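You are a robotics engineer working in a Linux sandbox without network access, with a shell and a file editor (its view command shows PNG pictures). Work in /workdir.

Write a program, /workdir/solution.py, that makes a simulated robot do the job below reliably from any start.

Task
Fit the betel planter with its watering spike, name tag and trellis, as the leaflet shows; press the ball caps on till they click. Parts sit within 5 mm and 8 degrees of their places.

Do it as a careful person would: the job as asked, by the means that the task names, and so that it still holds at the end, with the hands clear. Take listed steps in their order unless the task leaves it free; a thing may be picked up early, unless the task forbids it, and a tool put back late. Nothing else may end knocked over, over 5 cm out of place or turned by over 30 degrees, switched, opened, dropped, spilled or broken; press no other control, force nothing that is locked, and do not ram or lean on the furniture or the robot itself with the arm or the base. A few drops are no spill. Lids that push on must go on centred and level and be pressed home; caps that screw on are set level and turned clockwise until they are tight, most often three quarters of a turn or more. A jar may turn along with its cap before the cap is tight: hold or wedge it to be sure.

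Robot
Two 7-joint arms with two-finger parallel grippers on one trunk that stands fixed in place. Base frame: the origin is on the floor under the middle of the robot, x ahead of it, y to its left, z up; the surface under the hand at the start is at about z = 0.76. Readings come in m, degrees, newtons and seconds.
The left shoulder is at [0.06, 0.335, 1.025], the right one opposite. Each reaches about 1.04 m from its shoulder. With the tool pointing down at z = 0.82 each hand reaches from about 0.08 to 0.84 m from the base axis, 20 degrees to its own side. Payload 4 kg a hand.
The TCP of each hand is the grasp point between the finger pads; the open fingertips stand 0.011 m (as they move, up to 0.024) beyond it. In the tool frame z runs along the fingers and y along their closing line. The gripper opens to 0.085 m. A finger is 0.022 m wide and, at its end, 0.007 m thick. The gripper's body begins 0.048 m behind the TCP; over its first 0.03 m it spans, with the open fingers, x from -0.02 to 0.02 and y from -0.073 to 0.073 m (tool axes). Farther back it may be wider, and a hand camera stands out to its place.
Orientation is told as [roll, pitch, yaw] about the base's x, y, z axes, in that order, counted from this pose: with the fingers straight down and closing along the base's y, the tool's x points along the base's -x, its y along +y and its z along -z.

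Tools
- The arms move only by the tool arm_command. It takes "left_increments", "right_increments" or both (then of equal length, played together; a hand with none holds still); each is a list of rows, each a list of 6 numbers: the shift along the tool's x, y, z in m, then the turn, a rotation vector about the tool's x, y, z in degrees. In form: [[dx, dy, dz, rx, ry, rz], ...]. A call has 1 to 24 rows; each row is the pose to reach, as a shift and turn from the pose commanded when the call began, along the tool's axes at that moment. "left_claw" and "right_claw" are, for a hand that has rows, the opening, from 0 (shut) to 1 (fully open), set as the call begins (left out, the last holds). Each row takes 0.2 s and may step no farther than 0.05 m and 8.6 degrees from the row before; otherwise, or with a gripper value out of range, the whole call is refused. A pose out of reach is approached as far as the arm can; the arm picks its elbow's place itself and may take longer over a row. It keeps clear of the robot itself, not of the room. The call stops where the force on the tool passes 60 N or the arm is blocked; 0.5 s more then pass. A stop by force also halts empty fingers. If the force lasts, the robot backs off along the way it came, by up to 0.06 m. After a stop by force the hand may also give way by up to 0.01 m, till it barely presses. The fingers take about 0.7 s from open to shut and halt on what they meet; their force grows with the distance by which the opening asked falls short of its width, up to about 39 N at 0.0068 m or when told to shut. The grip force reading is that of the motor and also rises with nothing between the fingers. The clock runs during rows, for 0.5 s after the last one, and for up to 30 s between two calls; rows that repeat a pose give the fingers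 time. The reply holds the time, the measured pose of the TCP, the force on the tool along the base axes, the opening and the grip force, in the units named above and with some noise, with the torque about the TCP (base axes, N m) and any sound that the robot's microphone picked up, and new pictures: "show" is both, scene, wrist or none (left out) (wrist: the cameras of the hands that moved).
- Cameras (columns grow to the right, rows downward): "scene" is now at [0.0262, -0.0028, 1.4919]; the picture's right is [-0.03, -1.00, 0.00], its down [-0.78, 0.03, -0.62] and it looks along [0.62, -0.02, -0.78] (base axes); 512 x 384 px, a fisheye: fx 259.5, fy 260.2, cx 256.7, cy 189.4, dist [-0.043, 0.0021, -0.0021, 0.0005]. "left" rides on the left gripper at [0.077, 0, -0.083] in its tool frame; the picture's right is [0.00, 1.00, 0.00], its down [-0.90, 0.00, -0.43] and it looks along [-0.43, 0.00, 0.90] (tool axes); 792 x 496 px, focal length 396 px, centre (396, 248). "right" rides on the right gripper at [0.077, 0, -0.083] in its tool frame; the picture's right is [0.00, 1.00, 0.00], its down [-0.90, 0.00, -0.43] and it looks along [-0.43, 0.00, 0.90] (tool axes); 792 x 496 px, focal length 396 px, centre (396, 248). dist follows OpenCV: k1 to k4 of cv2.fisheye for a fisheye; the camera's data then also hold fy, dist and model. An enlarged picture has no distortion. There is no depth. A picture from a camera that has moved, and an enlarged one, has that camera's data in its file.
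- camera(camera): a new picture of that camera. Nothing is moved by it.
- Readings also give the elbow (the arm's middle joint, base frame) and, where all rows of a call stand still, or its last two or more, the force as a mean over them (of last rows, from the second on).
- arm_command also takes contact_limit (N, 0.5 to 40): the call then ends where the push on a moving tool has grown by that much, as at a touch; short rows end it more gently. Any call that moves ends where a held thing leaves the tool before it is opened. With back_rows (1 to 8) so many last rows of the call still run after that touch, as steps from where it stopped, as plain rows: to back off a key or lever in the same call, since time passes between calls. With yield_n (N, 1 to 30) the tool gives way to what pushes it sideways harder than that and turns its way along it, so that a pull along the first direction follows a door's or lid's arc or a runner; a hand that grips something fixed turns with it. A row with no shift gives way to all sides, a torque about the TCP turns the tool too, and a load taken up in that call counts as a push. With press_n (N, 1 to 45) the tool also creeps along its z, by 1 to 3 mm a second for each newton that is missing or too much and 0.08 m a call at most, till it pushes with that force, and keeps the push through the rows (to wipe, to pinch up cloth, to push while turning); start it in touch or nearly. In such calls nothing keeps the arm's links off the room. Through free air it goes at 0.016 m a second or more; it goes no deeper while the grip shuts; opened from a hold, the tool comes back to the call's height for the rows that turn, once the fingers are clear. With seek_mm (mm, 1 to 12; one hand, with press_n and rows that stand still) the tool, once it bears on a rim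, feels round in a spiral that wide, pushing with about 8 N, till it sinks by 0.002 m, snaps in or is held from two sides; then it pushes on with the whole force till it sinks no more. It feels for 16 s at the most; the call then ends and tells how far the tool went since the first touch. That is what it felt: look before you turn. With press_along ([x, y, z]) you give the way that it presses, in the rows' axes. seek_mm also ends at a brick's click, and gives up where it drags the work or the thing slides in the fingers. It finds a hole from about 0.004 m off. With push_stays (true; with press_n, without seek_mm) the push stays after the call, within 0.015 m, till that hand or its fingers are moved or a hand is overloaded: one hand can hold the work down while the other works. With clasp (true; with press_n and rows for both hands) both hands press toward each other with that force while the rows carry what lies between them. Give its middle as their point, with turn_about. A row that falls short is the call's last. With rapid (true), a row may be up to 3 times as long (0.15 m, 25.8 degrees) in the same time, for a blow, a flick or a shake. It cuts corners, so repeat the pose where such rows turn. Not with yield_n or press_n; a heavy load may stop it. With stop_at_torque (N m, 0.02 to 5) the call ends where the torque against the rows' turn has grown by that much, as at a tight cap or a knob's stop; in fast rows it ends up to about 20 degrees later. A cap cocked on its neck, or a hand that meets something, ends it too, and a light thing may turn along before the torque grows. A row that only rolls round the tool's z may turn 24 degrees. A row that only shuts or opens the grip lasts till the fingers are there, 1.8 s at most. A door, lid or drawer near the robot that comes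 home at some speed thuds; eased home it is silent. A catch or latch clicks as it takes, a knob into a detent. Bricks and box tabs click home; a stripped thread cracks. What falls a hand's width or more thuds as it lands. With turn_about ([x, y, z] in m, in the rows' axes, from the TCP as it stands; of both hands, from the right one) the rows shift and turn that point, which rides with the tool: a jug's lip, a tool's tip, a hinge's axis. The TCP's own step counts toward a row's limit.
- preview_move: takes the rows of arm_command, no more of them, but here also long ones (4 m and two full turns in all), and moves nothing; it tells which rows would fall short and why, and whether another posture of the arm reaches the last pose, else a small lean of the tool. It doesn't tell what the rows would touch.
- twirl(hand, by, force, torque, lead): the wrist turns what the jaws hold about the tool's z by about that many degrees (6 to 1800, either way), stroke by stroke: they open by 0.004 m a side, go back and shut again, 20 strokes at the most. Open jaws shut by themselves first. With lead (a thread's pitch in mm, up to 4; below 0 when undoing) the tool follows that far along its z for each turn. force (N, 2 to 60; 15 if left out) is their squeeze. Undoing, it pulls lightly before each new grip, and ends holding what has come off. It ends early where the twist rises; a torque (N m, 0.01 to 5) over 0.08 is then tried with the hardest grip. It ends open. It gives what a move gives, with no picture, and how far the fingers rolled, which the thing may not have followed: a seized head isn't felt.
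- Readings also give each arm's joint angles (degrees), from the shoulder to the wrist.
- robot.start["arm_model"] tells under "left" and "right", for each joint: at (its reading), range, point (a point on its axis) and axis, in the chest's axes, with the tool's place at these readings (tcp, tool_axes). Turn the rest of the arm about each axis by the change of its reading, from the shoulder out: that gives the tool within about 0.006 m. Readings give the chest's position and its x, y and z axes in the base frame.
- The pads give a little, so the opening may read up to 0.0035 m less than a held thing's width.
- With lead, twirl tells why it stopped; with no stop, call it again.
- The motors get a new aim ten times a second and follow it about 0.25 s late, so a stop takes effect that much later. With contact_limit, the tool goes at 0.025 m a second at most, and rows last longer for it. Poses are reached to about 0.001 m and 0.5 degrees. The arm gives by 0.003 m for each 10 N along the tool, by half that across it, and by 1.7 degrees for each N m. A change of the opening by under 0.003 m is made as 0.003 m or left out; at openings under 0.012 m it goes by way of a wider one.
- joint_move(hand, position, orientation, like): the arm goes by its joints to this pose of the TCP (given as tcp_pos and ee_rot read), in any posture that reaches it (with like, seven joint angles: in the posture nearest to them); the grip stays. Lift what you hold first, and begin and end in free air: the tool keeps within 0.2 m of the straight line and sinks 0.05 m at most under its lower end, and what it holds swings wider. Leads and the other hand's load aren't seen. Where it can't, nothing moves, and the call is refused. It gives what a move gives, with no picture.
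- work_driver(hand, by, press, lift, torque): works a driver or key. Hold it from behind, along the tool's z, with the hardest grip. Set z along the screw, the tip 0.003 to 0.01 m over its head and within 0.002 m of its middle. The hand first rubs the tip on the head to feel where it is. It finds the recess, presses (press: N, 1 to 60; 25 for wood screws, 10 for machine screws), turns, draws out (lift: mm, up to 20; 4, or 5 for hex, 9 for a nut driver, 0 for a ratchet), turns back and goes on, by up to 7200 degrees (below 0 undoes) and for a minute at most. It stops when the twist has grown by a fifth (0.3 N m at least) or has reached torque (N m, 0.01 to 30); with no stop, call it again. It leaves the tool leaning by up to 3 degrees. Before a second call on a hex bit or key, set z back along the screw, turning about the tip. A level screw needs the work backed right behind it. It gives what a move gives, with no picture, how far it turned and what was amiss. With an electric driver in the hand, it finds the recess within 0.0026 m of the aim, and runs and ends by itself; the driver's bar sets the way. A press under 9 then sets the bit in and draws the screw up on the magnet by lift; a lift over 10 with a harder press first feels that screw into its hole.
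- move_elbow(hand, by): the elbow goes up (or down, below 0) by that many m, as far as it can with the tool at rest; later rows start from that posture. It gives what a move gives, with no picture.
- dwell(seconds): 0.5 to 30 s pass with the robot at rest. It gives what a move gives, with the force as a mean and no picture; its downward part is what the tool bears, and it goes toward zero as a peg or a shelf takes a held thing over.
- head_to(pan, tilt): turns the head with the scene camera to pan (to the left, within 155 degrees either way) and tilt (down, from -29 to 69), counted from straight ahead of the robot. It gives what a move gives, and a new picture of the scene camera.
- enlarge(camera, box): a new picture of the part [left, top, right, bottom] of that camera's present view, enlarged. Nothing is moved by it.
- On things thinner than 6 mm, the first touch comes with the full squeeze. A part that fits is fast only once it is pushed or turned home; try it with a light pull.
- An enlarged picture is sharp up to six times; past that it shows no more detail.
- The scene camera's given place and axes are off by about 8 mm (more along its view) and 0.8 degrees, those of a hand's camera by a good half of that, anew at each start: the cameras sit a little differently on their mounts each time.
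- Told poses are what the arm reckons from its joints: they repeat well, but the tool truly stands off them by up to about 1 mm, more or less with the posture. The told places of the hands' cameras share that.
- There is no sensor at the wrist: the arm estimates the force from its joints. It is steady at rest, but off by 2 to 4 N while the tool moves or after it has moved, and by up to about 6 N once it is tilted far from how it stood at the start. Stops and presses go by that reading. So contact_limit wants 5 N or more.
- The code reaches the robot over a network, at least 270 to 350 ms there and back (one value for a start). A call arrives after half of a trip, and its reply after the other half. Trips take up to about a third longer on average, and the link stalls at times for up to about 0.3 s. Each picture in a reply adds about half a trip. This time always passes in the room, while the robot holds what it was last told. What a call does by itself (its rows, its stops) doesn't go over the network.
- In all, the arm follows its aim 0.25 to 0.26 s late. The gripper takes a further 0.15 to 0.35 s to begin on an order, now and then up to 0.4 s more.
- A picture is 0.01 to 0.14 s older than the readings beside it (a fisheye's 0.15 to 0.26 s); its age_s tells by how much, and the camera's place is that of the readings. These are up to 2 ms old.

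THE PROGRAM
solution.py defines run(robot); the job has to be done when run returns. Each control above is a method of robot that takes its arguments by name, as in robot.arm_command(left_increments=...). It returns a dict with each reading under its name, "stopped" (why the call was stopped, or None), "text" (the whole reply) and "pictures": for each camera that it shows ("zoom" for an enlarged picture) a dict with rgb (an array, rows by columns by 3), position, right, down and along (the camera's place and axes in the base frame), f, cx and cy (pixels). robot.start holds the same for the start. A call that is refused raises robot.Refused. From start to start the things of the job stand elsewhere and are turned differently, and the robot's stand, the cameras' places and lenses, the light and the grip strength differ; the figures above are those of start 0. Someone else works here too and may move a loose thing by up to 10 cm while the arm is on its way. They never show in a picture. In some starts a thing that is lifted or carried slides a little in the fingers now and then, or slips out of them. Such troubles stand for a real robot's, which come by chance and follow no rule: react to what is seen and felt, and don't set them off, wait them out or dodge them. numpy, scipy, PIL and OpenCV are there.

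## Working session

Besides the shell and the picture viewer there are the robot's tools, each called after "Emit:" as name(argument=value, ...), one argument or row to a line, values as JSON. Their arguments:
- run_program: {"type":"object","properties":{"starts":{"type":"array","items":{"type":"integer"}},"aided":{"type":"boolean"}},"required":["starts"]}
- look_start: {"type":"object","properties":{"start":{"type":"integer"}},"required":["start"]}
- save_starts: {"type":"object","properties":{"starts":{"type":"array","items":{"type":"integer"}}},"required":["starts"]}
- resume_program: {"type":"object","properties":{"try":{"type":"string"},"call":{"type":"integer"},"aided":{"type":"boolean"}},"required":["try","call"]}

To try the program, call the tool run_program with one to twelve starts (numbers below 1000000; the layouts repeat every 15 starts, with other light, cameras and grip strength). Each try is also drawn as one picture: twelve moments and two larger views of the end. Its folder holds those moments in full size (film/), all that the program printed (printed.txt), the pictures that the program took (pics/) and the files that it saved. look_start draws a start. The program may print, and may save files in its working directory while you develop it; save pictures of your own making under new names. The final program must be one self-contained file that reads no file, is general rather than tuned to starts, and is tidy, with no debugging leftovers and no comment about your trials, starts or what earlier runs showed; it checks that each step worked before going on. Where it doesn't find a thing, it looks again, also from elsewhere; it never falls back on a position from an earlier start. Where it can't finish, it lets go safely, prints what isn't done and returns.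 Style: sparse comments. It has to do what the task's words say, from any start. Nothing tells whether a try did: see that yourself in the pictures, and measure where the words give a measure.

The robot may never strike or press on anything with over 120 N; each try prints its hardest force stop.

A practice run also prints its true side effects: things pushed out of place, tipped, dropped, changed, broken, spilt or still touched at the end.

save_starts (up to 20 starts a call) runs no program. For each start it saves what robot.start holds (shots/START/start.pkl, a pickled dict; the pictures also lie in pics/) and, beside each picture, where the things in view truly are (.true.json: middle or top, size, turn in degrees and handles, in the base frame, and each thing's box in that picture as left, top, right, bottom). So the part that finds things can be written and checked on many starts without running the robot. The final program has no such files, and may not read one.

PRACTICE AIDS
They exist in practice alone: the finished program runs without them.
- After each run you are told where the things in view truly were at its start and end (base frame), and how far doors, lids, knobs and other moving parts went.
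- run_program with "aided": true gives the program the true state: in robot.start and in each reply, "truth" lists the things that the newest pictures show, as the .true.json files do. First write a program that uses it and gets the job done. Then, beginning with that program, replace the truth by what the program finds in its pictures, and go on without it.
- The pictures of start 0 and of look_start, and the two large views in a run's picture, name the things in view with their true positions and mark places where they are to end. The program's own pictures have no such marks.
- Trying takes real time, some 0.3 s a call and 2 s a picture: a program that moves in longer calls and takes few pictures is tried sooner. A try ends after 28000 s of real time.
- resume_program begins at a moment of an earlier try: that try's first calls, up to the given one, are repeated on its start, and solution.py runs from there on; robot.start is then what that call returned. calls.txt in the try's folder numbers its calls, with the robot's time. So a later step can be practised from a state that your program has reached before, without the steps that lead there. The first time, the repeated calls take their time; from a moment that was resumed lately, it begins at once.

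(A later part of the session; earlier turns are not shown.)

View /tmp/s.png

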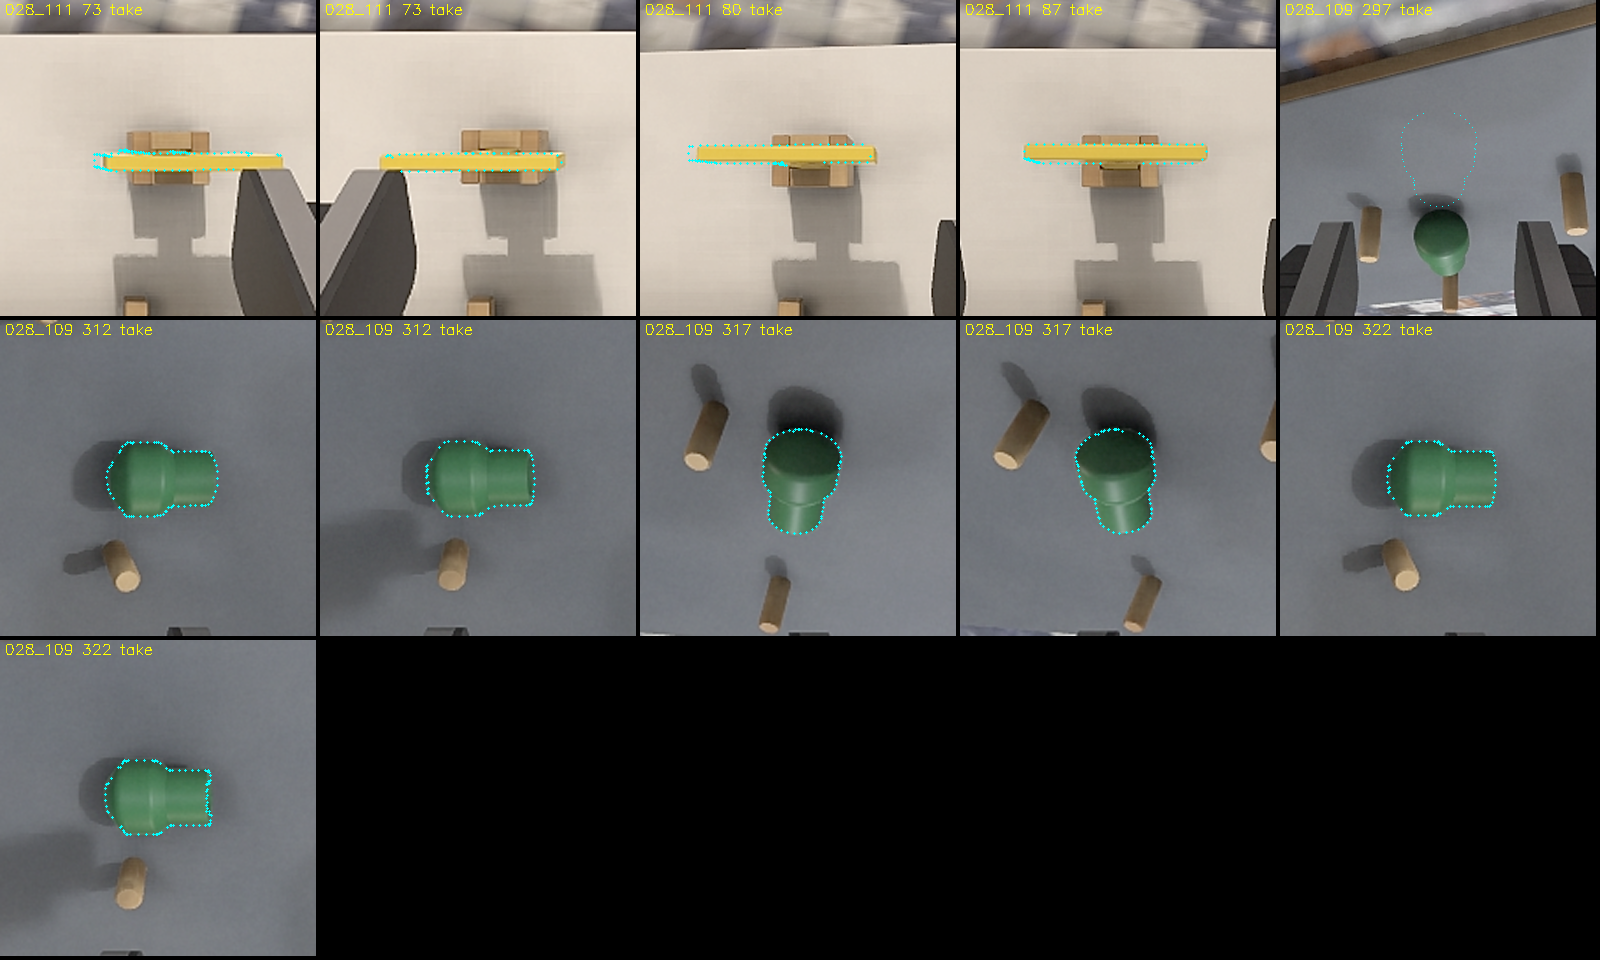

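```bash
cd /workdir && ls && ls src dev && wc -l src/*.py && cat dev/build.py
```

```text
dev
pics
runs
shots
solution.py
src
src_ctx5
src_ctx7a
start0
dev:
ba.py
base.py
build.py
colours.pkl
colours.py
dropplan.py
drops.py
dropset.py
dropstat.py
e1.py
e10.py
e11.py
e12.py
e13.py
e14.py
e2.py
e3.py
e4.py
e5.py
e6.py
e7.py
e8.py
e9.py
ed.py
elbows.py
held.py
hops.py
inhand.py
kin.py
lastlook.py
load.py
mont.py
mounts.pkl
moves.py
multi.py
o2.py
o3.py
o4.py
o5.py
offline.py
rect.py
shapefit.py
shots.py
slips.py
sum.sh
t1.py
t2.py
t3.py
t4.py
tagcheck.py
tags.py
takes.py
tr.py
z_collect.py
z_drop.py
z_miss.py

src:
a_geometry.py
b_shapes.py
c_vision.py
d_arm.py
e_job.py
z_dev.py
   90 src/a_geometry.py
  235 src/b_shapes.py
  306 src/c_vision.py
  265 src/d_arm.py
  754 src/e_job.py
   57 src/z_dev.py
 1707 total
import glob,sys,re
final=len(sys.argv)>1
src=''.join(open(f).read() for f in sorted(glob.glob('/workdir/src/[a-y]_*.py' if final else '/workdir/src/*.py')))
if final: src=''.join(l for l in src.splitlines(True) if not l.rstrip().endswith('#dev'))
compile(src,'solution.py','exec')
open('/workdir/solution.py','w').write(src); print(len(src.splitlines()),'lines')
```

```bash
cd /workdir && cat src/e_job.py
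```

```text
# ---------------------------------------------------------------- the table


class World:
    """What is known of the table. keep_out holds spaces that the arms avoid but that hide nothing."""

    def __init__(self):
        self.table = 0.76
        self.fixed, self.loose, self.mounted = {}, [], []
        self.keep_out = {'unknown': Thing('unknown', frame((0.38, 0, self.table)))}

    @property
    def solids(self):
        return [*self.fixed.values(), *self.loose, *self.mounted]

    @property
    def things(self):
        return [*self.solids, *self.keep_out.values()]

    @contextlib.contextmanager
    def keeping_out(self, thing):
        """Has the arms avoid a thing that may or may not be there."""
        self.keep_out[thing] = thing
        try:
            yield thing
        finally:
            del self.keep_out[thing]

    def room(self, hands, balls, ignoring=None):
        P = balls[:, :3] @ hands[..., :3, :3].swapaxes(-1, -2) + hands[..., None, :3, 3]
        return clearance(P, balls[:, 3], [t for t in self.things if t is not ignoring], self.table).min(-1)

    def put_planter(self, pose):
        if 'planter' not in self.fixed:
            self.fixed.update(planter=Thing('planter', pose), plant=Thing('plant', pose))
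        change = pose @ inv(self.fixed['planter'].pose)
        for thing in (self.fixed['planter'], self.fixed['plant'], *self.mounted):
            thing.pose = change @ thing.pose

    def find(self, kind, views, count=1):
        levels = [self.table + {'planter': 0, 'rack': 0, 'rung': 14}.get(kind, 5) * MM]
        others = [thing for thing in self.solids if kind in PARTS or thing.kind != kind]
        if kind == 'planter':
            others = self.loose
        found = find(kind, views, others, self.table, levels, count, lambda p: 0.33 < p[0] < 1 and abs(p[1]) < 0.85)
        if kind in PARTS and len(found) < count:
            planter = self.fixed['planter']
            found += find(kind, views, others + found, self.table, [self.table + 78 * MM], count - len(found),
                          lambda p: norm(p - planter.centre) < 0.14)
        log('find', kind, *[f'{t.support:.2f} {(t.centre / MM).round(1)} t{np.arccos(t.pose[2, 2].clip(-1, 1)) / DEG:.0f}' for t in found])  #dev
        return found

    def count(self, kind):
        return sum(part.kind == kind and part.sure for part in self.loose + self.mounted)

    def gone(self, thing, views):
        """True if the views should show the thing and do not, or if it was only a guess."""
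        if sum(len(view.outline(thing, self.solids)[0]) for view in views) < 40:
            return False
        others = [other for other in self.solids if other is not thing]
        support = fit(Thing(thing.kind, thing.pose), views, others, (2, 2, 2, 1, 1, 2), reach=3 * MM)
        if support < 0.55: log('gone?', thing.kind, support)  #dev
        return support < 0.45 or not thing.sure

    def take_stock(self, views, in_hand=None):
        """Checks the things that the views should show, and looks in them for those that are missing."""
        if 'planter' not in self.fixed or self.gone(self.fixed['planter'], views):
            for planter in self.find('planter', views):
                self.put_planter(planter.pose)
        if 'planter' not in self.fixed:
            return
        if 'rack' not in self.fixed or self.gone(self.fixed['rack'], views):
            self.fixed.update(('rack', rack) for rack in self.find('rack', views))
        self.loose = [part for part in self.loose if not self.gone(part, views)]
        for kind, count in PARTS.items():
            missing = count - self.count(kind) - (kind == in_hand)
            if missing > 0:
                self.loose += self.find(kind, views, missing)
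        canes = [[part.pose[:3, 3] for part in self.loose if part.kind == kind and part.pose[2, 2] > 0.98]
                 for kind in ('long cane', 'short cane')]
        if len(canes[0]) == len(canes[1]) == 2:
            back, front = np.mean(canes, 1)
            heading = spin(np.arctan2(*(back - front)[1::-1]) / DEG - 90)
            self.fixed['stand'] = Thing('stand', frame((*(back + front)[:2] / 2, self.table)) @ heading
                                        @ offset(*-np.mean(STAND_PEGS, 0)))

    def on_brink(self, part):
        """True for a part that lies on the cane board, so near its edge that a jolt would roll it off."""
        if 'stand' not in self.fixed:
            return False
        x, y, z = np.abs(apply(inv(self.fixed['stand'].pose), part.centre)) / MM
        return z > 15 and -8 < max(x - 150, y - 110) < 3

    def free_ground(self, P, margin):
        """True if the ground is level and free at the points P and that far round them."""
        P = P[:, None] + margin * np.array([spin(a)[:3, 0] * r / 4 for a in range(0, 360, 30) for r in range(1, 5)])
        # The bare table is trusted only in the row of the planter and the boards.
        trusted = P[..., 2].min() > self.table + 4 * MM or (np.abs(P[..., :2] - (0.6, 0)) < (0.12, 0.45)).all()
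        return (trusted and clearance(P - 2 * MM * UP, 0, self.solids, self.table).max() < 0
                and clearance(P + 6 * MM * UP, 0, self.things, self.table).min() > 5 * MM)

    def laybys(self, part):
        """Some places to lay the part down at: the rails for a rung, then the roomy and near ones."""
        if part.kind == 'rung' and 'rack' in self.fixed:
            others = [other for other in self.loose if other is not part]
            rails = [self.fixed['rack'].pose @ offset(0, y, 19.5) @ turned for y in (-10, -70) for turned in turns('rung')]
            yield Layby([pose for pose in rails if clearance(Thing('rung', pose).surface, 0, others, 0).min() > 0.015])
        grid = itertools.product(np.arange(0.52, 0.75, 0.03), np.arange(-0.6, 0.61, 0.03), (0, 8 * MM))
        spots = sorted(np.array(list(grid)) + self.table * UP, key=lambda spot: norm(spot - part.centre))
        for margin in (0.05, 0.03, 0.015):
            choices = ([pose for pose in lying_poses(part.kind, spot)
                        if self.free_ground(Thing(part.kind, pose).surface[::7] * (1, 1, 0) + spot * UP, margin)]
                       for spot in spots if self.free_ground(spot[None], margin))
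            yield from map(Layby, itertools.islice(filter(None, choices), 0, 13, 6))


class Seat:
    """A part's place: depth under the mouths, which are (thing, point on it in mm).

    The part is let go at one of the heights shy above its place; the tag slides home where the leaves bar the hand.
    """

    def __init__(self, kind, depth, *mouths):
        self.kind, self.depth, self.mouths = kind, depth * MM, mouths
        heights = {'tag': [-1, 12, 20, 26], 'spike': [-1, 14], 'cap': [1.5]}.get(kind, [-1])
        self.shy = MM * np.array([height for height in heights if height < 0.65 * depth])
        self.part, self.clicked = Thing(kind, self.pose), False

    @property
    def entries(self):
        return np.array([apply(thing.pose, np.array(point) * MM) for thing, point in self.mouths])

    @property
    def pose(self):
        entries = self.entries
        along = entries[1] - entries[0] if len(entries) == 2 else self.mouths[0][0].pose[:3, 0]
        return frame(entries.mean(0) - UP * self.depth) @ spin(np.arctan2(along[1], along[0]) / DEG)

    @property
    def poses(self):
        return self.pose @ turns(self.kind)

    def misfit(self, pose):
        """How far a part in that pose is above its place and beside it, at its worst foot."""
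        feet = apply(pose, [(x * MM, 0, 0) for x in (PEGS if self.kind == 'rung' else [0])])
        d = feet[:, None] - (self.entries - UP * self.depth)
        return d[..., 2].mean(1).max(), norm(d[..., :2]).min(1).max()


class Layby:
    """Poses in which a part may be laid down, to be taken again."""

    depth, shy = 0.0, np.zeros(1)

    def __init__(self, poses):
        self.poses = np.reshape(poses, (-1, 4, 4))


def lying_poses(kind, spot):
    """The ways to lay a part down at a spot; a rung that was taken on edge is set down so that it tips over."""
    tilt = {'spike': 73, 'cap': 96}.get(kind, 90)
    attitudes = {'tag': [(90, 0), (-90, 0)], 'rung': [(0, 0), (55, 0), (-55, 0)]}.get(kind, [(0, tilt), (0, -tilt)])
    shape = SHAPES[kind]
    for R in (resting_axes(*attitude, yaw) for attitude in attitudes for yaw in range(0, 360, 30)):
        yield frame(spot + UP * (1.5 * MM + shape.height(R)), R) @ frame(-shape.centre)


# ---------------------------------------------------------------- the job

# Per kind, the ways to grip it: the place between the pads (closing along its y), the width in mm, and a cost.
GRIPS = {
    'spike': [(offset(z=56), 36, 0), (offset(z=21), 15.6, 3)],
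    'tag': [(offset(x, 0, 68 + abs(x) / 3), 4, abs(x) / 20) for x in (0, -10, 10, -18, 18)]
           + [(offset(z=68) @ spin(90), 46, 5)],
    'long cane': [(offset(z=99), 17, 0), (offset(z=60), 17, 2)],
    'short cane': [(offset(z=60), 17, 0)],
    'rung': [(offset(x, 0, 4), 22, abs(x) / 25) for x in (0, -40, 40)],
    'cap': [(offset(z=20.5), 22.6, 0)],
}
# More ways, good only for getting a part out of an awkward place.
SPARE_GRIPS = {
    'spike': [],
    'tag': [(offset(z=z) @ spin(90), 12, 6) for z in (14, 38)],
    'long cane': [(offset(z=z), 17, 3) for z in (8, 30, 80)] + [(offset(z=134), 9, 4)],
    'short cane': [(offset(z=z), 17, 3) for z in (8, 32)] + [(offset(z=83), 9, 4)],
    'rung': [(offset(x, 0, 4), 22, 3) for x in (-88, -64, 64, 88)]
            + [(offset(x, 0, 4) @ spin(90, EX), 8, 5) for x in (-50, 0, 50)],
    'cap': [(offset(z=6), 17, 3), (offset(z=15.5) @ spin(90, EX), 31, 3)],
}
# How far in mm the fingertips reach past that place, how far it lies off the pads' middle, and a cost.
BITES = [(12, 0, 0), (8, 0, 0.3), (6, 5, 0.7), (6, -5, 0.7), (5, 0, 1), (2.5, 0, 2.5), (2, 6, 3), (2, -6, 3),
         (0, 0, 4), (0, 10, 4), (0, -10, 4)]
OPEN_TO_TAKE, OPEN_TO_LEAVE, LIFT = 14 * MM, 8 * MM, 55 * MM
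EASY = 11  # a plan that costs more is cramped or has gone wrong before

Plan = collections.namedtuple('Plan', 'arm part pose hand width q goal')
Placing = collections.namedtuple('Placing', 'pose shy q')


def grasps(kind, spare):
    """(cost, the hand's pose on the part, the width between the pads)."""
    grips = GRIPS[kind] + SPARE_GRIPS[kind] * spare
    for (place, width, cost), tilt, (past, off, shallow) in itertools.product(grips, range(-180, 180, 10), BITES):
        # The pads have to reach past a round part's axis, at a pinch only with one corner.
        corner = past * abs(np.sin(tilt * DEG)) + (11 - abs(off)) * abs(np.cos(tilt * DEG))
        if past > 4 or not SHAPES[kind].round.all() or (spare and corner > 3.5):
            hidden_foot = 'cane' in kind and 28 < tilt < 58
            hand = place @ hand_pose((0, 0, 0), 0, tilt) @ offset(off, 0, past - finger_reach(width * MM) / MM)
            yield cost + shallow + hidden_foot + abs(tilt - 5) / 35, hand, width * MM


def nudges(kind):
    """Shifts in mm at which a part is lowered till it finds its opening, the likeliest first."""
    step, spread = ((4, 1), (2, 1.3)) if kind == 'tag' else ((2, 2), (2.5, 1.3))
    grid = np.array(list(itertools.product(range(-4, 5), repeat=2))) * step
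    return grid[np.argsort(norm(grid / spread))[:17]]


class Job:
    def __init__(self, robot):
        self.world = World()
        self.left, self.right = self.arms = [Arm(robot, name, self.world) for name in ('left', 'right')]
        self.arm, self.seats, self.doubt, self.misses = self.right, [], None, []

    # ------------------------------------------------------------ looking

    def park(self):
        side = self.arm.chain.side
        if not self.arm.visit([hand_pose((0.3, 0.58 * side, self.world.table + 0.34), 55 * side, 5)]):
            raise NoWay(f'the {self.arm.name} arm cannot be moved aside')

    def use(self, arm):
        if arm is not self.arm:
            self.park()
            self.arm = arm

    def tour(self, arm):
        self.use(arm)
        arm.jaws(FULLY_OPEN)
        side, views = arm.chain.side, []
        for x, y, z, heading, tilt in ((0.52, 0.47, 0.33, 70, 5), (0.62, 0.42, 0.33, 0, 25), (0.55, 0.28, 0.3, -15, 55),
                                       (0.62, 0.1, 0.33, 0, 25), (0.6, 0.2, 0.3, -80, 5)):
            goals = [hand_pose((x, y * side, self.world.table + z + up), heading * side, tilt) for up in (0, 0.07, 0.13)]
            if arm.visit(goals, np.arange(3)):
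                views.append(arm.look())
        return views

    def survey(self):
        world, views = self.world, []
        for arm in self.arms:
            views += self.tour(arm)
            arm.camera.white = white_balance([view for view in views if view.camera is arm.camera])
        pairs = common_marks(views)
        world.table = calibrate([arm.camera for arm in self.arms], pairs, world.table)
        world.take_stock(views)
        for y in (0, 0.25, -0.25):
            if 'planter' not in world.fixed:
                world.take_stock(self.look_at(np.array([0.68, y, world.table]), 0.45))
        if 'planter' not in world.fixed:
            raise Failed('the planter is not to be seen')
        planter = world.fixed['planter'].pose[:3, 3]
        leaflet = leaflet_pose(pairs, world.table, planter[0] + 0.12)
        if leaflet is None:
            leaflet = frame(planter + 0.16 * EX) @ spin(25, EY)
        log('leaflet', leaflet[:3, 3], leaflet[:3, 0])  #dev
        world.keep_out = {'leaflet': Thing('leaflet', leaflet),
                          'clutter': Thing('clutter', frame((max(leaflet[0, 3] + 0.12, 0.95), 0, world.table)))}

    def look_at(self, point, distance, slant=0):
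        """Pictures of a point from three sides: from above, or with slant more from the side."""
        arm, views = self.arm, []
        if not arm.hold and arm.gap < 0.04:
            arm.jaws(0.05)
        towards = np.arctan2(point[1] - 0.33 * arm.chain.side, point[0]) / DEG
        for heading, tilt in ((-30, 40), (0, 12), (30, 40)):
            goals, penalty = [], []
            for turned, tilted, farther in itertools.product((0, -25, 25), (0, 15, 30), (0, 0.08, 0.16)):
                hand = hand_pose(point, towards + heading + turned, tilt + abs(slant - tilted))
                camera = hand @ arm.camera.on_hand
                goals.append(shifted(hand, point - camera[:3, 3] - (distance + farther) * camera[:3, 2]))
                penalty.append(abs(turned) / 25 + tilted / 15 + farther / 0.08)
            if arm.visit(goals, np.array(penalty)):
                views.append(arm.look())
        return views

    def sights(self, marks, hover, q):
        """For each (thing, point), a pose left and one right of hover from which the camera sees it well."""
        arm, side, chosen = self.arm, hover[:3, 1], []
        shifts = np.array([s * side + ahead * cross(side, UP) + up * UP for s in (-0.06, -0.035, 0.035, 0.06)
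                           for ahead in np.arange(-0.16, 0.13, 0.04) for up in (0, 0.04, 0.08)])
< truncated lines 291-457 >
...        arm.jaws(width + OPEN_TO_TAKE)
            arm.line(goal @ offset(z=-80))
            raise Failed(f'the {part.kind} was not caught')
        # The jaws centre the part along their closing line.
        grip = shifted(inv(hand), (inv(arm.pose) @ part.pose - inv(hand))[:3, 3] * (1, 0, 1))
        arm.hold, self.doubt = Hold(part.kind, grip, width), None
        arm.move(shifted(goal, UP * LIFT), step=0.012)

    def detour(self, part, targets, limit):
        """A plan that takes the part to a layby from which it can go on to a target, and that layby.

        Without a limit, any layby will do in the end.
        """
        first = None
        for layby in self.world.laybys(part):
            for _ in range(min(len(layby.poses), 6)):
                if not (plan := self.plan(part, layby, limit)):
                    break
                pose, layby.poses = layby.poses[plan.goal], np.delete(layby.poses, plan.goal, 0)
                if not targets or any(self.plan(Thing(part.kind, pose), target, limit) for target in targets):
                    return plan, Layby(pose)
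                first = first or (plan, Layby(pose))
        return first if np.isinf(limit) else None

    def move_aside(self, part, targets, limit):
        """Lays the part down where it is free and easy to take; False if there is no way to."""
        detour = self.detour(part, targets, limit)
        if detour:
            self.take(detour[0])
            self.lay_down(detour[1])
        return bool(detour)

    def fetch(self, seat):
        """Takes a part for the seat; one that lies awkwardly is only put down better."""
        world, targets = self.world, [seat]
        parts = [part for part in world.loose if part.kind == seat.kind]
        if not parts:
            raise Lost(f'no loose {seat.kind} is to be seen')
        parts.sort(key=lambda part: norm(part.centre - seat.pose[:3, 3]) - part.sure)
        # A fallen tag offers only its edges; back in its holder it can be taken by its faces.
        if seat.kind == 'tag' and parts[0].pose[2, 2] < 0.7 and 'rack' in world.fixed:
            targets.insert(0, Seat('tag', 30, (world.fixed['rack'], (*TAG_HOLDER, 38))))
        for limit in (EASY, np.inf):
            for target, part in itertools.product(targets, parts):
                if plan := self.plan(part, target, limit):
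                    self.take(plan)
                    if target is not seat:
                        self.insert(target)
                        self.release()
                    return
            if any(self.move_aside(part, targets, limit) for part in parts):
                return
        self.doubt = parts[0].centre
        raise Lost(f'the {seat.kind} cannot be reached')

    # ------------------------------------------------------------ placing

    def holding(self):
        arm = self.arm
        if arm.hold and arm.gap < arm.hold.width - min(4 * MM, arm.hold.width / 2):
            log('DROPPED', arm.gap / MM)  #dev
            arm.hold, self.doubt = None, arm.pose[:3, 3]
        return arm.hold is not None

    def release(self):
        arm = self.arm
        width, arm.hold, self.doubt = arm.hold.width, None, arm.hold.part(arm.pose).centre
        arm.jaws(width + OPEN_TO_LEAVE)
        arm.move(arm.aim @ offset(z=-50), step=0.015)

    def easiest_placing(self, target):
        """Which of the target's poses the held part is best put into, from what height, in what posture; or None."""
        arm = self.arm
        for leeway in (0, 3 * MM):
            cost, q = self.placings(arm, target, arm.hold.anchor, arm.hold.width, leeway=leeway)
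            cost += 0.5 * np.abs(q - arm.q).max(1)
            if np.isfinite(cost.min()):
                shy, pose = divmod(cost.argmin(), len(target.poses))
                return Placing(pose, target.shy[shy], q[cost.argmin()])
        return None

    def lay_down(self, *laybys):
        arm = self.arm
        for layby in itertools.chain(laybys, self.world.laybys(arm.hold.part(arm.pose))):
            if len(layby.poses) and (placing := self.easiest_placing(layby)):
                goal = layby.poses[placing.pose] @ inv(arm.hold.grip)
                above = shifted(goal, 0.03 * UP)
                log('LAY DOWN', goal[:3, 3], layby.poses[placing.pose][:3, 2])  #dev
                with contextlib.suppress(NoWay):
                    arm.travel(above, arm.posture(above, placing.q))
                    arm.line(goal, step=4 * MM, contact_limit=8)
                    return self.release()
        raise NoWay(f'the {arm.hold.kind} cannot be laid down')

    def measure(self, seat, views):
        """Renews the poses of the things that bear the seat."""
        world = self.world
        for thing, _ in seat.mouths:
            seen, others = Thing(thing.kind, thing.pose), [t for t in world.solids if t is not thing]
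            if thing.kind == 'planter':
                fit(seen, views, others, (5, 5, 2, 0.2, 0.2, 3), reach=7 * MM)
                support = fit(seen, views, others, (1.5, 1.5, 1.5, 0.1, 0.1, 1), reach=2 * MM, only=[GREEN])
            else:
                fit(seen, views, others, (4, 4, 1, 1, 1, 1), reach=7 * MM)
                support = fit(seen, views, others, (1, 1, 0.5, 0.5, 0.5, 1), reach=2 * MM)
            log('measure', thing.kind, support, (seen.centre - thing.centre) / MM, rotvec(seen.pose[:3, :3] @ thing.pose[:3, :3].T) / DEG)  #dev
            for view in views: shot(view, [seen], others, 'target')  #dev
            if support < 0.3:
                self.doubt = world.fixed['planter'].centre
                raise Failed(f'the {thing.kind} is not where it was')
            if thing.kind == 'planter':
                world.put_planter(seen.pose)
            else:
                thing.pose = seen.pose

    def insert(self, seat):
        """Aims the held part at its seat and lowers it, a little aside each time that it meets a rim."""
        arm, placing = self.arm, self.easiest_placing(seat)
        if not placing:
            raise NoWay(f'the {seat.kind} cannot be brought to its place')

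        def above(height, nudge=(0, 0)):
            if not self.holding():
                raise Failed(f'the {seat.kind} slipped out')
            return shifted(seat.poses[placing.pose] @ offset(*nudge) @ inv(arm.hold.grip), UP * height)

        log('place', above(0)[:3, 2], 'shy', placing.shy / MM)  #dev
        marks, clear = [(thing, entry) for (thing, _), entry in zip(seat.mouths, seat.entries)], seat.depth + 0.012
        self.measure(seat, self.look_round(marks, above(clear + 0.006), placing.q))
        arm.move(above(clear + 0.006), above(clear))
        # The tag shows only its edge in the hand, and a hard touch would turn it between the pads.
        if seat.kind == 'tag':
            step, touch = 1.5 * MM, 6
        else:
            step, touch = 4 * MM, 8
            self.look_held()
        arm.sounds = ''
        for nudge in nudges(seat.kind):
            arm.move(above(clear, nudge))
            arm.line(above(placing.shy, nudge), step=step, contact_limit=touch)
            high = (arm.pose - above(0))[2, 3]
            log('INSERT', seat.kind, nudge, 'high', high / MM, (arm.pose - above(0))[:2, 3] / MM, arm.reply[arm.name + '_force'])  #dev
            if high < max(0.65 * seat.depth, placing.shy + 2 * MM) or 'snap' in arm.sounds:
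                return
            clear = max(high, seat.depth) + 5 * MM
            arm.move(shifted(arm.aim, UP * (clear - high)), step=0.01)
        arm.move(above(seat.depth + 0.02))
        raise Failed(f'the {seat.kind} does not go in')

    def place(self, seat):
        arm = self.arm
        self.insert(seat)
        self.release()
        seat.clicked, views = 'snap' in arm.sounds, [arm.look()]
        # Seen edge on, a fallen tag looks much like one that stands.
        if seat.kind == 'tag':
            with self.world.keeping_out(Thing('tag', seat.pose)) as tag:
                views += self.look_round([(tag, apply(tag.pose, 60 * MM * UP))], arm.aim, arm.q)
        if not self.check(seat, views):
            raise Failed(f'the {seat.kind} does not sit in its place')
        self.doubt = None

    def pressing(self, seat):
        """The best arm to press the cap, the hand's pose as it touches, and the posture."""
        tilts, headings = np.array(list(itertools.product((0, 15, 30, 45, 60, 75), range(-180, 180, 20)))).T
        # A tilted hand sets the lower edge of its fingertips on the cap's axis, so that the cap stays level.
        hands = np.array([hand_pose(seat.pose[:3, 3] + 32.5 * MM * UP, heading, tilt)
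                          @ offset(min(tilt, 10), 0, -finger_reach(0) / MM) for tilt, heading in zip(tilts, headings)])
        way, options = ways(hands, (), (0, 0.02, 0.04)), []
        for arm in self.arms:
            cost, q = arm.postures(way, self.world.room(way, hand_balls(0), seat.part).min(1))
            cost += tilts / 15 + 0.3 * np.abs(q - arm.q).max(1) + (arm is not self.arm)
            options.append((cost.min(), arm, hands[cost.argmin()], q[cost.argmin()]))
        cost, *best = min(options, key=lambda option: option[0])
        log('PRESS', best[0].name, cost, best[1][:3, 2])  #dev
        if np.isinf(cost):
            raise NoWay('the cap cannot be reached from above')
        return best

    def press(self, seat):
        """Presses the cap from above with shut fingers, harder each time, till it snaps on."""
        arm, touch, q = self.pressing(seat)
        self.use(arm)
        arm.jaws(0)
        cap, hover = Thing('cap', shifted(seat.pose, 1.5 * MM * UP)), shifted(touch, 0.04 * UP)
        views = self.look_round([(seat.part, seat.part.centre)], hover, q)
        self.doubt, arm.sounds = seat.pose[:3, 3], ''
        support = fit(cap, views, [t for t in self.world.solids if t is not seat.part], (3, 3, 0.5, 0.2, 0.2, 1), 6 * MM)
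        log('press aim', support, (cap.pose - seat.pose)[:3, 3] / MM)  #dev
        for view in views: shot(view, [cap], [t for t in self.world.solids if t is not seat.part], 'press')  #dev
        if support < 0.3:
            raise Failed('the cap is not on its pin')
        arm.move(hover)
        for ahead in (0, 2 * MM, -2 * MM):
            aim = shifted(touch, (cap.centre - seat.part.centre) * [1, 1, 0] + ahead * cross(touch[:3, 1], UP))
            arm.move(shifted(aim, 8 * MM * UP), shifted(aim, 3 * MM * UP), step=0.01)
            for force in (10, 16, 22, 28, 33, 39, 45):
                stopped = arm.press_down(force)
                log('press', force, (arm.pose - aim)[:3, 3] / MM, rotvec(arm.pose[:3, :3] @ aim[:3, :3].T) / DEG, arm.reply[arm.name + '_force'], stopped)  #dev
                if stopped or 'snap' in arm.sounds or norm((arm.pose - aim)[:3, 3]) > 7 * MM:
                    break
            arm.move(shifted(arm.aim, 10 * MM * UP), step=2 * MM)
            if 'snap' in arm.sounds:
                seat.clicked, self.doubt = True, None
                break
        arm.move(hover)
        if not seat.clicked:
            raise Failed('the cap did not click')

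    # ------------------------------------------------------------ the whole

    def done(self, seat):
        return seat.part in self.world.mounted and (seat.clicked or seat.kind != 'cap')

    def mount(self, seat):
        world, trouble = self.world, None
        for _ in range(12):
            try:
                if self.holding() and trouble and self.doubt is None:
                    with contextlib.suppress(NoWay):
                        self.lay_down()
                if self.doubt is not None or world.count(seat.kind) < PARTS[seat.kind]:
                    self.clear_up(seat)
                if not self.holding() and seat.part not in world.mounted:
                    trouble = self.fetch(seat)
                if self.holding():
                    self.place(seat)
                if seat.part in world.mounted and not self.done(seat):
                    self.press(seat)
            except Failed as failure:
                log('FAILED', failure)  #dev
                if isinstance(failure, Lost) and isinstance(trouble, Lost):
                    raise
                trouble = failure
            if self.done(seat):
                return
        raise trouble or Failed(f'the {seat.kind} cannot be taken the right way')

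    def secure_caps(self):
        world = self.world
        for _ in range(5):
            for cap in [part for part in world.loose if part.kind == 'cap' and world.on_brink(part)][:1]:
                log('SECURE', cap.centre)  #dev
                with contextlib.suppress(Failed):
                    if not self.move_aside(cap, (), EASY):
                        return
                if self.holding():
                    self.lay_down()
                if self.doubt is not None:
                    world.take_stock(self.look_at(np.r_[self.doubt[:2], world.table + 0.03], 0.38))
                    self.doubt = None

    def assemble(self):
        world = self.world
        self.survey()
        planter = world.fixed['planter']
        far_first = sorted(PEGS, key=lambda x: -x * planter.pose[0, 0])
        lower = [Seat('long cane', 25, (planter, (x, 0, 115))) for x in far_first]
        joints = [(seat.part, (0, 0, 143)) for seat in lower]
        upper = [Seat('short cane', 25, joint) for joint in joints]
        tips = [(seat.part, (0, 0, 89)) for seat in upper]
        self.seats = [Seat('spike', 35, (planter, (*SOCKET, 80))), Seat('tag', 40.5, (planter, (*SLOT, 80.5))),
                      *lower, Seat('rung', 33, *joints), *upper, Seat('rung', 19, *tips),
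                      *(Seat('cap', 11, tip) for tip in tips)]
        for seat in self.seats:
            if seat is lower[0]:
                self.secure_caps()
            self.mount(seat)
        views = self.look_at(planter.pose[:3, 3] + 0.16 * UP, 0.42, 30)
        for seat in self.seats:
            for view in views: shot(view, [seat.part], world.solids, 'final')  #dev
            if world.gone(seat.part, views):
                self.doubt = seat.part.centre
                self.mount(seat)

    def finish(self):
        """Puts down what is still held and takes the hand away."""
        with contextlib.suppress(Failed):
            if self.holding():
                self.lay_down()
        with contextlib.suppress(Failed):
            if self.holding():
                self.arm.line(shifted(self.arm.aim, -0.4 * UP), step=5 * MM, contact_limit=6)
                self.release()
        with contextlib.suppress(Failed):
            self.park()


def run(robot):
    robot = Logged(robot)  #dev
    job = Job(robot)
    try:
        job.assemble()
        print('DONE', robot.time)  #dev
    except Failed as failure:
        left = [seat.kind for seat in job.seats if not job.done(seat)]
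        print(f'Not finished: {failure}. Not fitted: {", ".join(left) or "all parts"}.')
    job.finish()
```

```bash
cd /workdir && sed -n 288,460p src/e_job.py
```

```text
        arm, side, chosen = self.arm, hover[:3, 1], []
        shifts = np.array([s * side + ahead * cross(side, UP) + up * UP for s in (-0.06, -0.035, 0.035, 0.06)
                           for ahead in np.arange(-0.16, 0.13, 0.04) for up in (0, 0.04, 0.08)])
        way = np.stack([shifted(np.tile(hover, (len(shifts), 1, 1)), shifts * s) for s in (1, 0.8, 0.6, 0.4, 0.2)], 1)
        room = self.world.room(way, arm.balls)
        postures, spare = arm.chain.solve(way[:, 0], np.tile(q, (len(way), 1)), 12, 0.2)
        usable = np.flatnonzero((room.min(1) > 2 * MM) & (room[:, 0] > 6 * MM) & (spare > 3))
        for thing, point in marks:
            worth = np.zeros(len(shifts))
            for i in usable:
                view = arm.view_from(way[i, 0])
                view.fingers[:, 3] += 3 * MM
                P = view.outline(thing, self.world.solids, [GREEN, WOOD] if arm.hold else None)[0]
                worth[i] = (norm(P - point) < 0.022).sum() / (1 + (norm(shifts[i]) / (0.14 if arm.hold else 0.07)) ** 2)
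            for half in np.split(np.arange(len(shifts)), 2):
                if worth[half].max() > 3:
                    chosen.append(half[worth[half].argmax()])
        log('sights', *[(shifts[i] / MM).round() for i in chosen])  #dev
        return [(way[i, 0], postures[i]) for i in dict.fromkeys(chosen)] or [(hover, q)]

    def look_round(self, marks, hover, q):
        """Goes toward hover and takes pictures of the marks from beside it."""
        arm, views = self.arm, []
        for pose, posture in self.sights(marks, hover, arm.posture(hover, q)):
            if views:
                arm.move(hover, pose)
            else:
                arm.travel(pose, posture)
            views.append(arm.look())
        return views

    def look_held(self):
        """Renews where the held part's foot points; it may have sunk and tipped between the pads."""
        hold, view, solids = self.arm.hold, self.arm.look(), self.world.solids
        view.held, taken, side = [], view.hand @ hold.anchor, view.hand[:3, 1]
        ahead = unit(cross(side, UP))
        pads = frame(apply(view.hand, 12 * MM * UP), np.stack([ahead, side, cross(ahead, side)], 1))

        def fitted(slide, slack):
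            part = Thing(hold.kind, pads @ slide @ inv(pads) @ taken)
            support = fit(part, [view], solids, slack, 3 * MM, pivot=pads)
            log('in hand', support, (part.pose - taken)[:3, 3] @ pads[:3, :3] / MM, rotvec(part.pose[:3, :3] @ taken[:3, :3].T) @ pads[:3, :3] / DEG)  #dev
            return support * len(np.unique(view.project(view.outline(part, solids)[0]) // 4, axis=0)), part.pose

        proof, pose = fitted(np.eye(4), (0.2, 1.5, 0.2, 0.7, 0.2, 0.7))
        # A cap lies in the fingers' shadow: its outline cannot tell a slide.
        if hold.kind != 'cap':
            better, slid = max((fitted(offset(z=-4) @ spin(tipped, EY), (0.3, 1.5, 2, 0.7, 1.5, 0.7))
                                for tipped in (0, -3, 3)), key=lambda found: found[0])
            if better > 1.13 * proof:
                log('SLID', better / max(proof, 1), (slid - taken)[:3, 3] @ pads[:3, :3] / MM, rotvec(slid[:3, :3] @ taken[:3, :3].T) @ pads[:3, :3] / DEG)  #dev
                pose = slid
        shot(view, [Thing(hold.kind, pose)], solids, 'held', anchor=hold.anchor)  #dev
        hold.grip = inv(view.hand) @ shifted(pose, UP * (taken - pose)[2, 3])

    def check(self, seat, views):
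        """Looks for the part at its seat; True if it sits there. One that is hung up there counts as loose."""
        world, found, place = self.world, [], Thing(seat.kind, seat.pose).centre
        proof = 0.4 if seat.part in world.mounted else 0.7 if seat.kind == 'tag' else 0.5
        world.mounted = [part for part in world.mounted if part is not seat.part]
        world.loose = [part for part in world.loose if part.kind != seat.kind or norm(part.centre - place) > 0.05]
        for high in np.arange(0, seat.depth + 5 * MM, 9 * MM):
            part = Thing(seat.kind, shifted(seat.pose, UP * high))
            fit(part, views, world.solids, (2, 2, 3, 2, 2, 2))
            found.append((fit(part, views, world.solids, (1, 1, 1, 1, 1, 1), reach=2 * MM) - high * 2, part))
        support, part = max(found, key=lambda f: f[0])
        high, aside = seat.misfit(part.pose)
        log('SEATED', seat.kind, support, high / MM, aside / MM)  #dev
        for view in views: shot(view, [part], world.solids, 'seated')  #dev
        if support > proof and -8 * MM < high < 5 * MM and aside < 4.5 * MM:
            seat.part.pose = seat.pose
            world.mounted.append(seat.part)
            return True
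        if support > 0.3 and len(views) > 1 and refine(part, views, world.solids) > 0.5:
            world.loose.append(part)
        seat.clicked = False
        return False

    def clear_up(self, seat):
        """Looks again where something was not as expected, and everywhere if a part is still missing."""
        world, doubt, hold = self.world, self.doubt, self.arm.hold
        with world.keeping_out(Thing(seat.kind, seat.pose)) as seated:
            if doubt is not None and norm((doubt - seated.centre)[:2]) < 0.15 and not hold:
                self.check(seat, self.look_at(seated.centre, 0.3, 30))
            if doubt is not None and seat.part not in world.mounted:
                world.take_stock(self.look_at(np.r_[doubt[:2], world.table + 0.03], 0.38), hold and hold.kind)
            self.doubt = None
            for arm in sorted(self.arms, key=lambda arm: arm is not self.arm):
                if not hold and seat.part not in world.mounted and world.count(seat.kind) < PARTS[seat.kind]:
                    world.take_stock(self.tour(arm))

    # ------------------------------------------------------------ taking

    def placings(self, arm, target, grip, width, part=None, leeway=0.0):
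        """Cost and posture for putting a part into each pose of the target, for each height of letting go."""
        seated, ups = target.poses @ inv(grip), target.depth + np.array([0.005, 0.02])
        way = np.vstack([np.concatenate([ways(shifted(seated, UP * shy), (0, 0.02, 0.05), ((target.depth - shy) / 2,)),
                                         ways(seated, (), ups)], 1) for shy in target.shy])
        near, room = arm.chain.within_reach(way).all(1), np.zeros(len(way))
        room[near] = self.world.room(way[near], hand_balls(width, width + OPEN_TO_LEAVE), part).min(1) + leeway
        cost, q = arm.postures(way, room)
        return cost + np.repeat(target.shy, len(seated)) / 0.02, q

    def plan(self, part, target, limit):
        """The easiest way to take the part so that it can be put into the target; None if all cost over the limit."""
        world, best, poses = self.world, None, part.pose @ turns(part.kind)
        options = [(cost + 8 * max(-part.centre[1] * arm.chain.side, 0), arm, hand, width)
                   for cost, hand, width in grasps(part.kind, isinstance(target, Layby)) for arm in self.arms]
        for cost, arm, hand, width in sorted(options, key=lambda option: option[0]):
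            if cost + 0.8 > limit:
                break
            way = ways(poses @ hand, (0, 0.015, 0.035, 0.06, 0.1), (0.025, LIFT))
            room = np.where(arm.chain.within_reach(way).all(1), world.room(way[:, 0], hand_balls(width), part), -1)
            free = room > BRUSH
            if free.any():
                room[free] = np.minimum(room[free], world.room(way[free], hand_balls(width + OPEN_TO_TAKE)).min(1))
            if room.max() <= BRUSH or cost + 9 * (room.max() < 0.8 * MM) > limit:
                continue
            placing, q_there = self.placings(arm, target, inv(hand), width, part)
            if np.isinf(placing).all():
                continue
            taking, q = arm.postures(way, room)
            for miss in self.misses:
                apart = np.abs(way[:, 0] - miss)
                taking += 4 * ((apart[:, :3, 3].max(1) < 0.02) & (apart[:, :3, :3].max((1, 2)) < 0.3))
            total = cost + (taking + 0.2 * np.abs(q - arm.q).max(1))[:, None] + placing
            total += 0.4 * np.abs(q[:, None] - q_there).max(2)
            if total.min() < limit:
                limit, (start, goal) = total.min(), divmod(total.argmin(), len(placing))
                best = Plan(arm, part, poses[start], hand, width, q[start], goal)
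        if best: self.cost = limit  #dev
        return best

    def confirm(self, plan, views):
        """Renews the pose of the part that is about to be taken; it has to lie much as planned."""
        part, planned = plan.part, Thing(plan.part.kind, plan.pose)
        others = [thing for thing in self.world.solids if thing is not part]
        part.close_ups = part.close_ups[-3:] + views
        refine(part, part.close_ups, others)
        support = fit(Thing(part.kind, part.pose), views[-1:], others, (0.2,) * 6, reach=2 * MM)
        log('before taking', support, (part.centre - planned.centre) / MM, np.arccos(part.pose[2, 2].clip(-1, 1)) / DEG)  #dev
        for view in views: shot(view, [part], others, 'take')  #dev
        if support < 0.4:
            self.world.loose.remove(part)
            self.doubt = planned.centre
            raise Failed(f'the {part.kind} is not where it was')
        part.sure |= support > 0.6
        if norm(part.centre - planned.centre) > 8 * MM or norm(part.pose[2, :3] - plan.pose[2, :3]) > 8 * DEG:
            raise Failed(f'the {part.kind} lies otherwise than was thought')

    def take(self, plan):
        arm, part, part.pose, hand, width, q, _ = plan
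        log('PLAN', part.kind, self.cost, arm.name, 'tilt', np.arctan2(hand[0, 2] + hand[1, 2], -hand[2, 2]) / DEG, 'at', (hand[:3, 3] / MM).round(), 'tool', (part.pose @ hand)[:3, 2])  #dev
        self.use(arm)
        arm.jaws(width + OPEN_TO_TAKE)
        above = part.pose @ hand @ offset(z=-100)
        self.confirm(plan, self.look_round([(part, (part.pose @ hand @ offset(z=12))[:3, 3])], above, q))
        arm.move(above, part.pose @ hand @ offset(z=-55))
        self.confirm(plan, [arm.look()])
        self.world.loose.remove(part)
        self.doubt = part.centre
        # For a flat tag the fingertips go right down to the ground.
        goal = shifted(part.pose @ hand, -1.5 * MM * UP * (np.ptp(part.surface[:, 2]) < 6 * MM))
        arm.line(goal, step=5 * MM, contact_limit=8)
        if norm((arm.pose - goal)[:3, 3]) < 3 * MM:
            arm.jaws(0)
        log('gap', arm.gap / MM, width / MM)  #dev
        if abs(arm.gap - width) > min(3 * MM, width / 2):
            self.misses.append(goal)
            arm.jaws(width + OPEN_TO_TAKE)
            arm.line(goal @ offset(z=-80))
            raise Failed(f'the {part.kind} was not caught')
        # The jaws centre the part along their closing line.
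```

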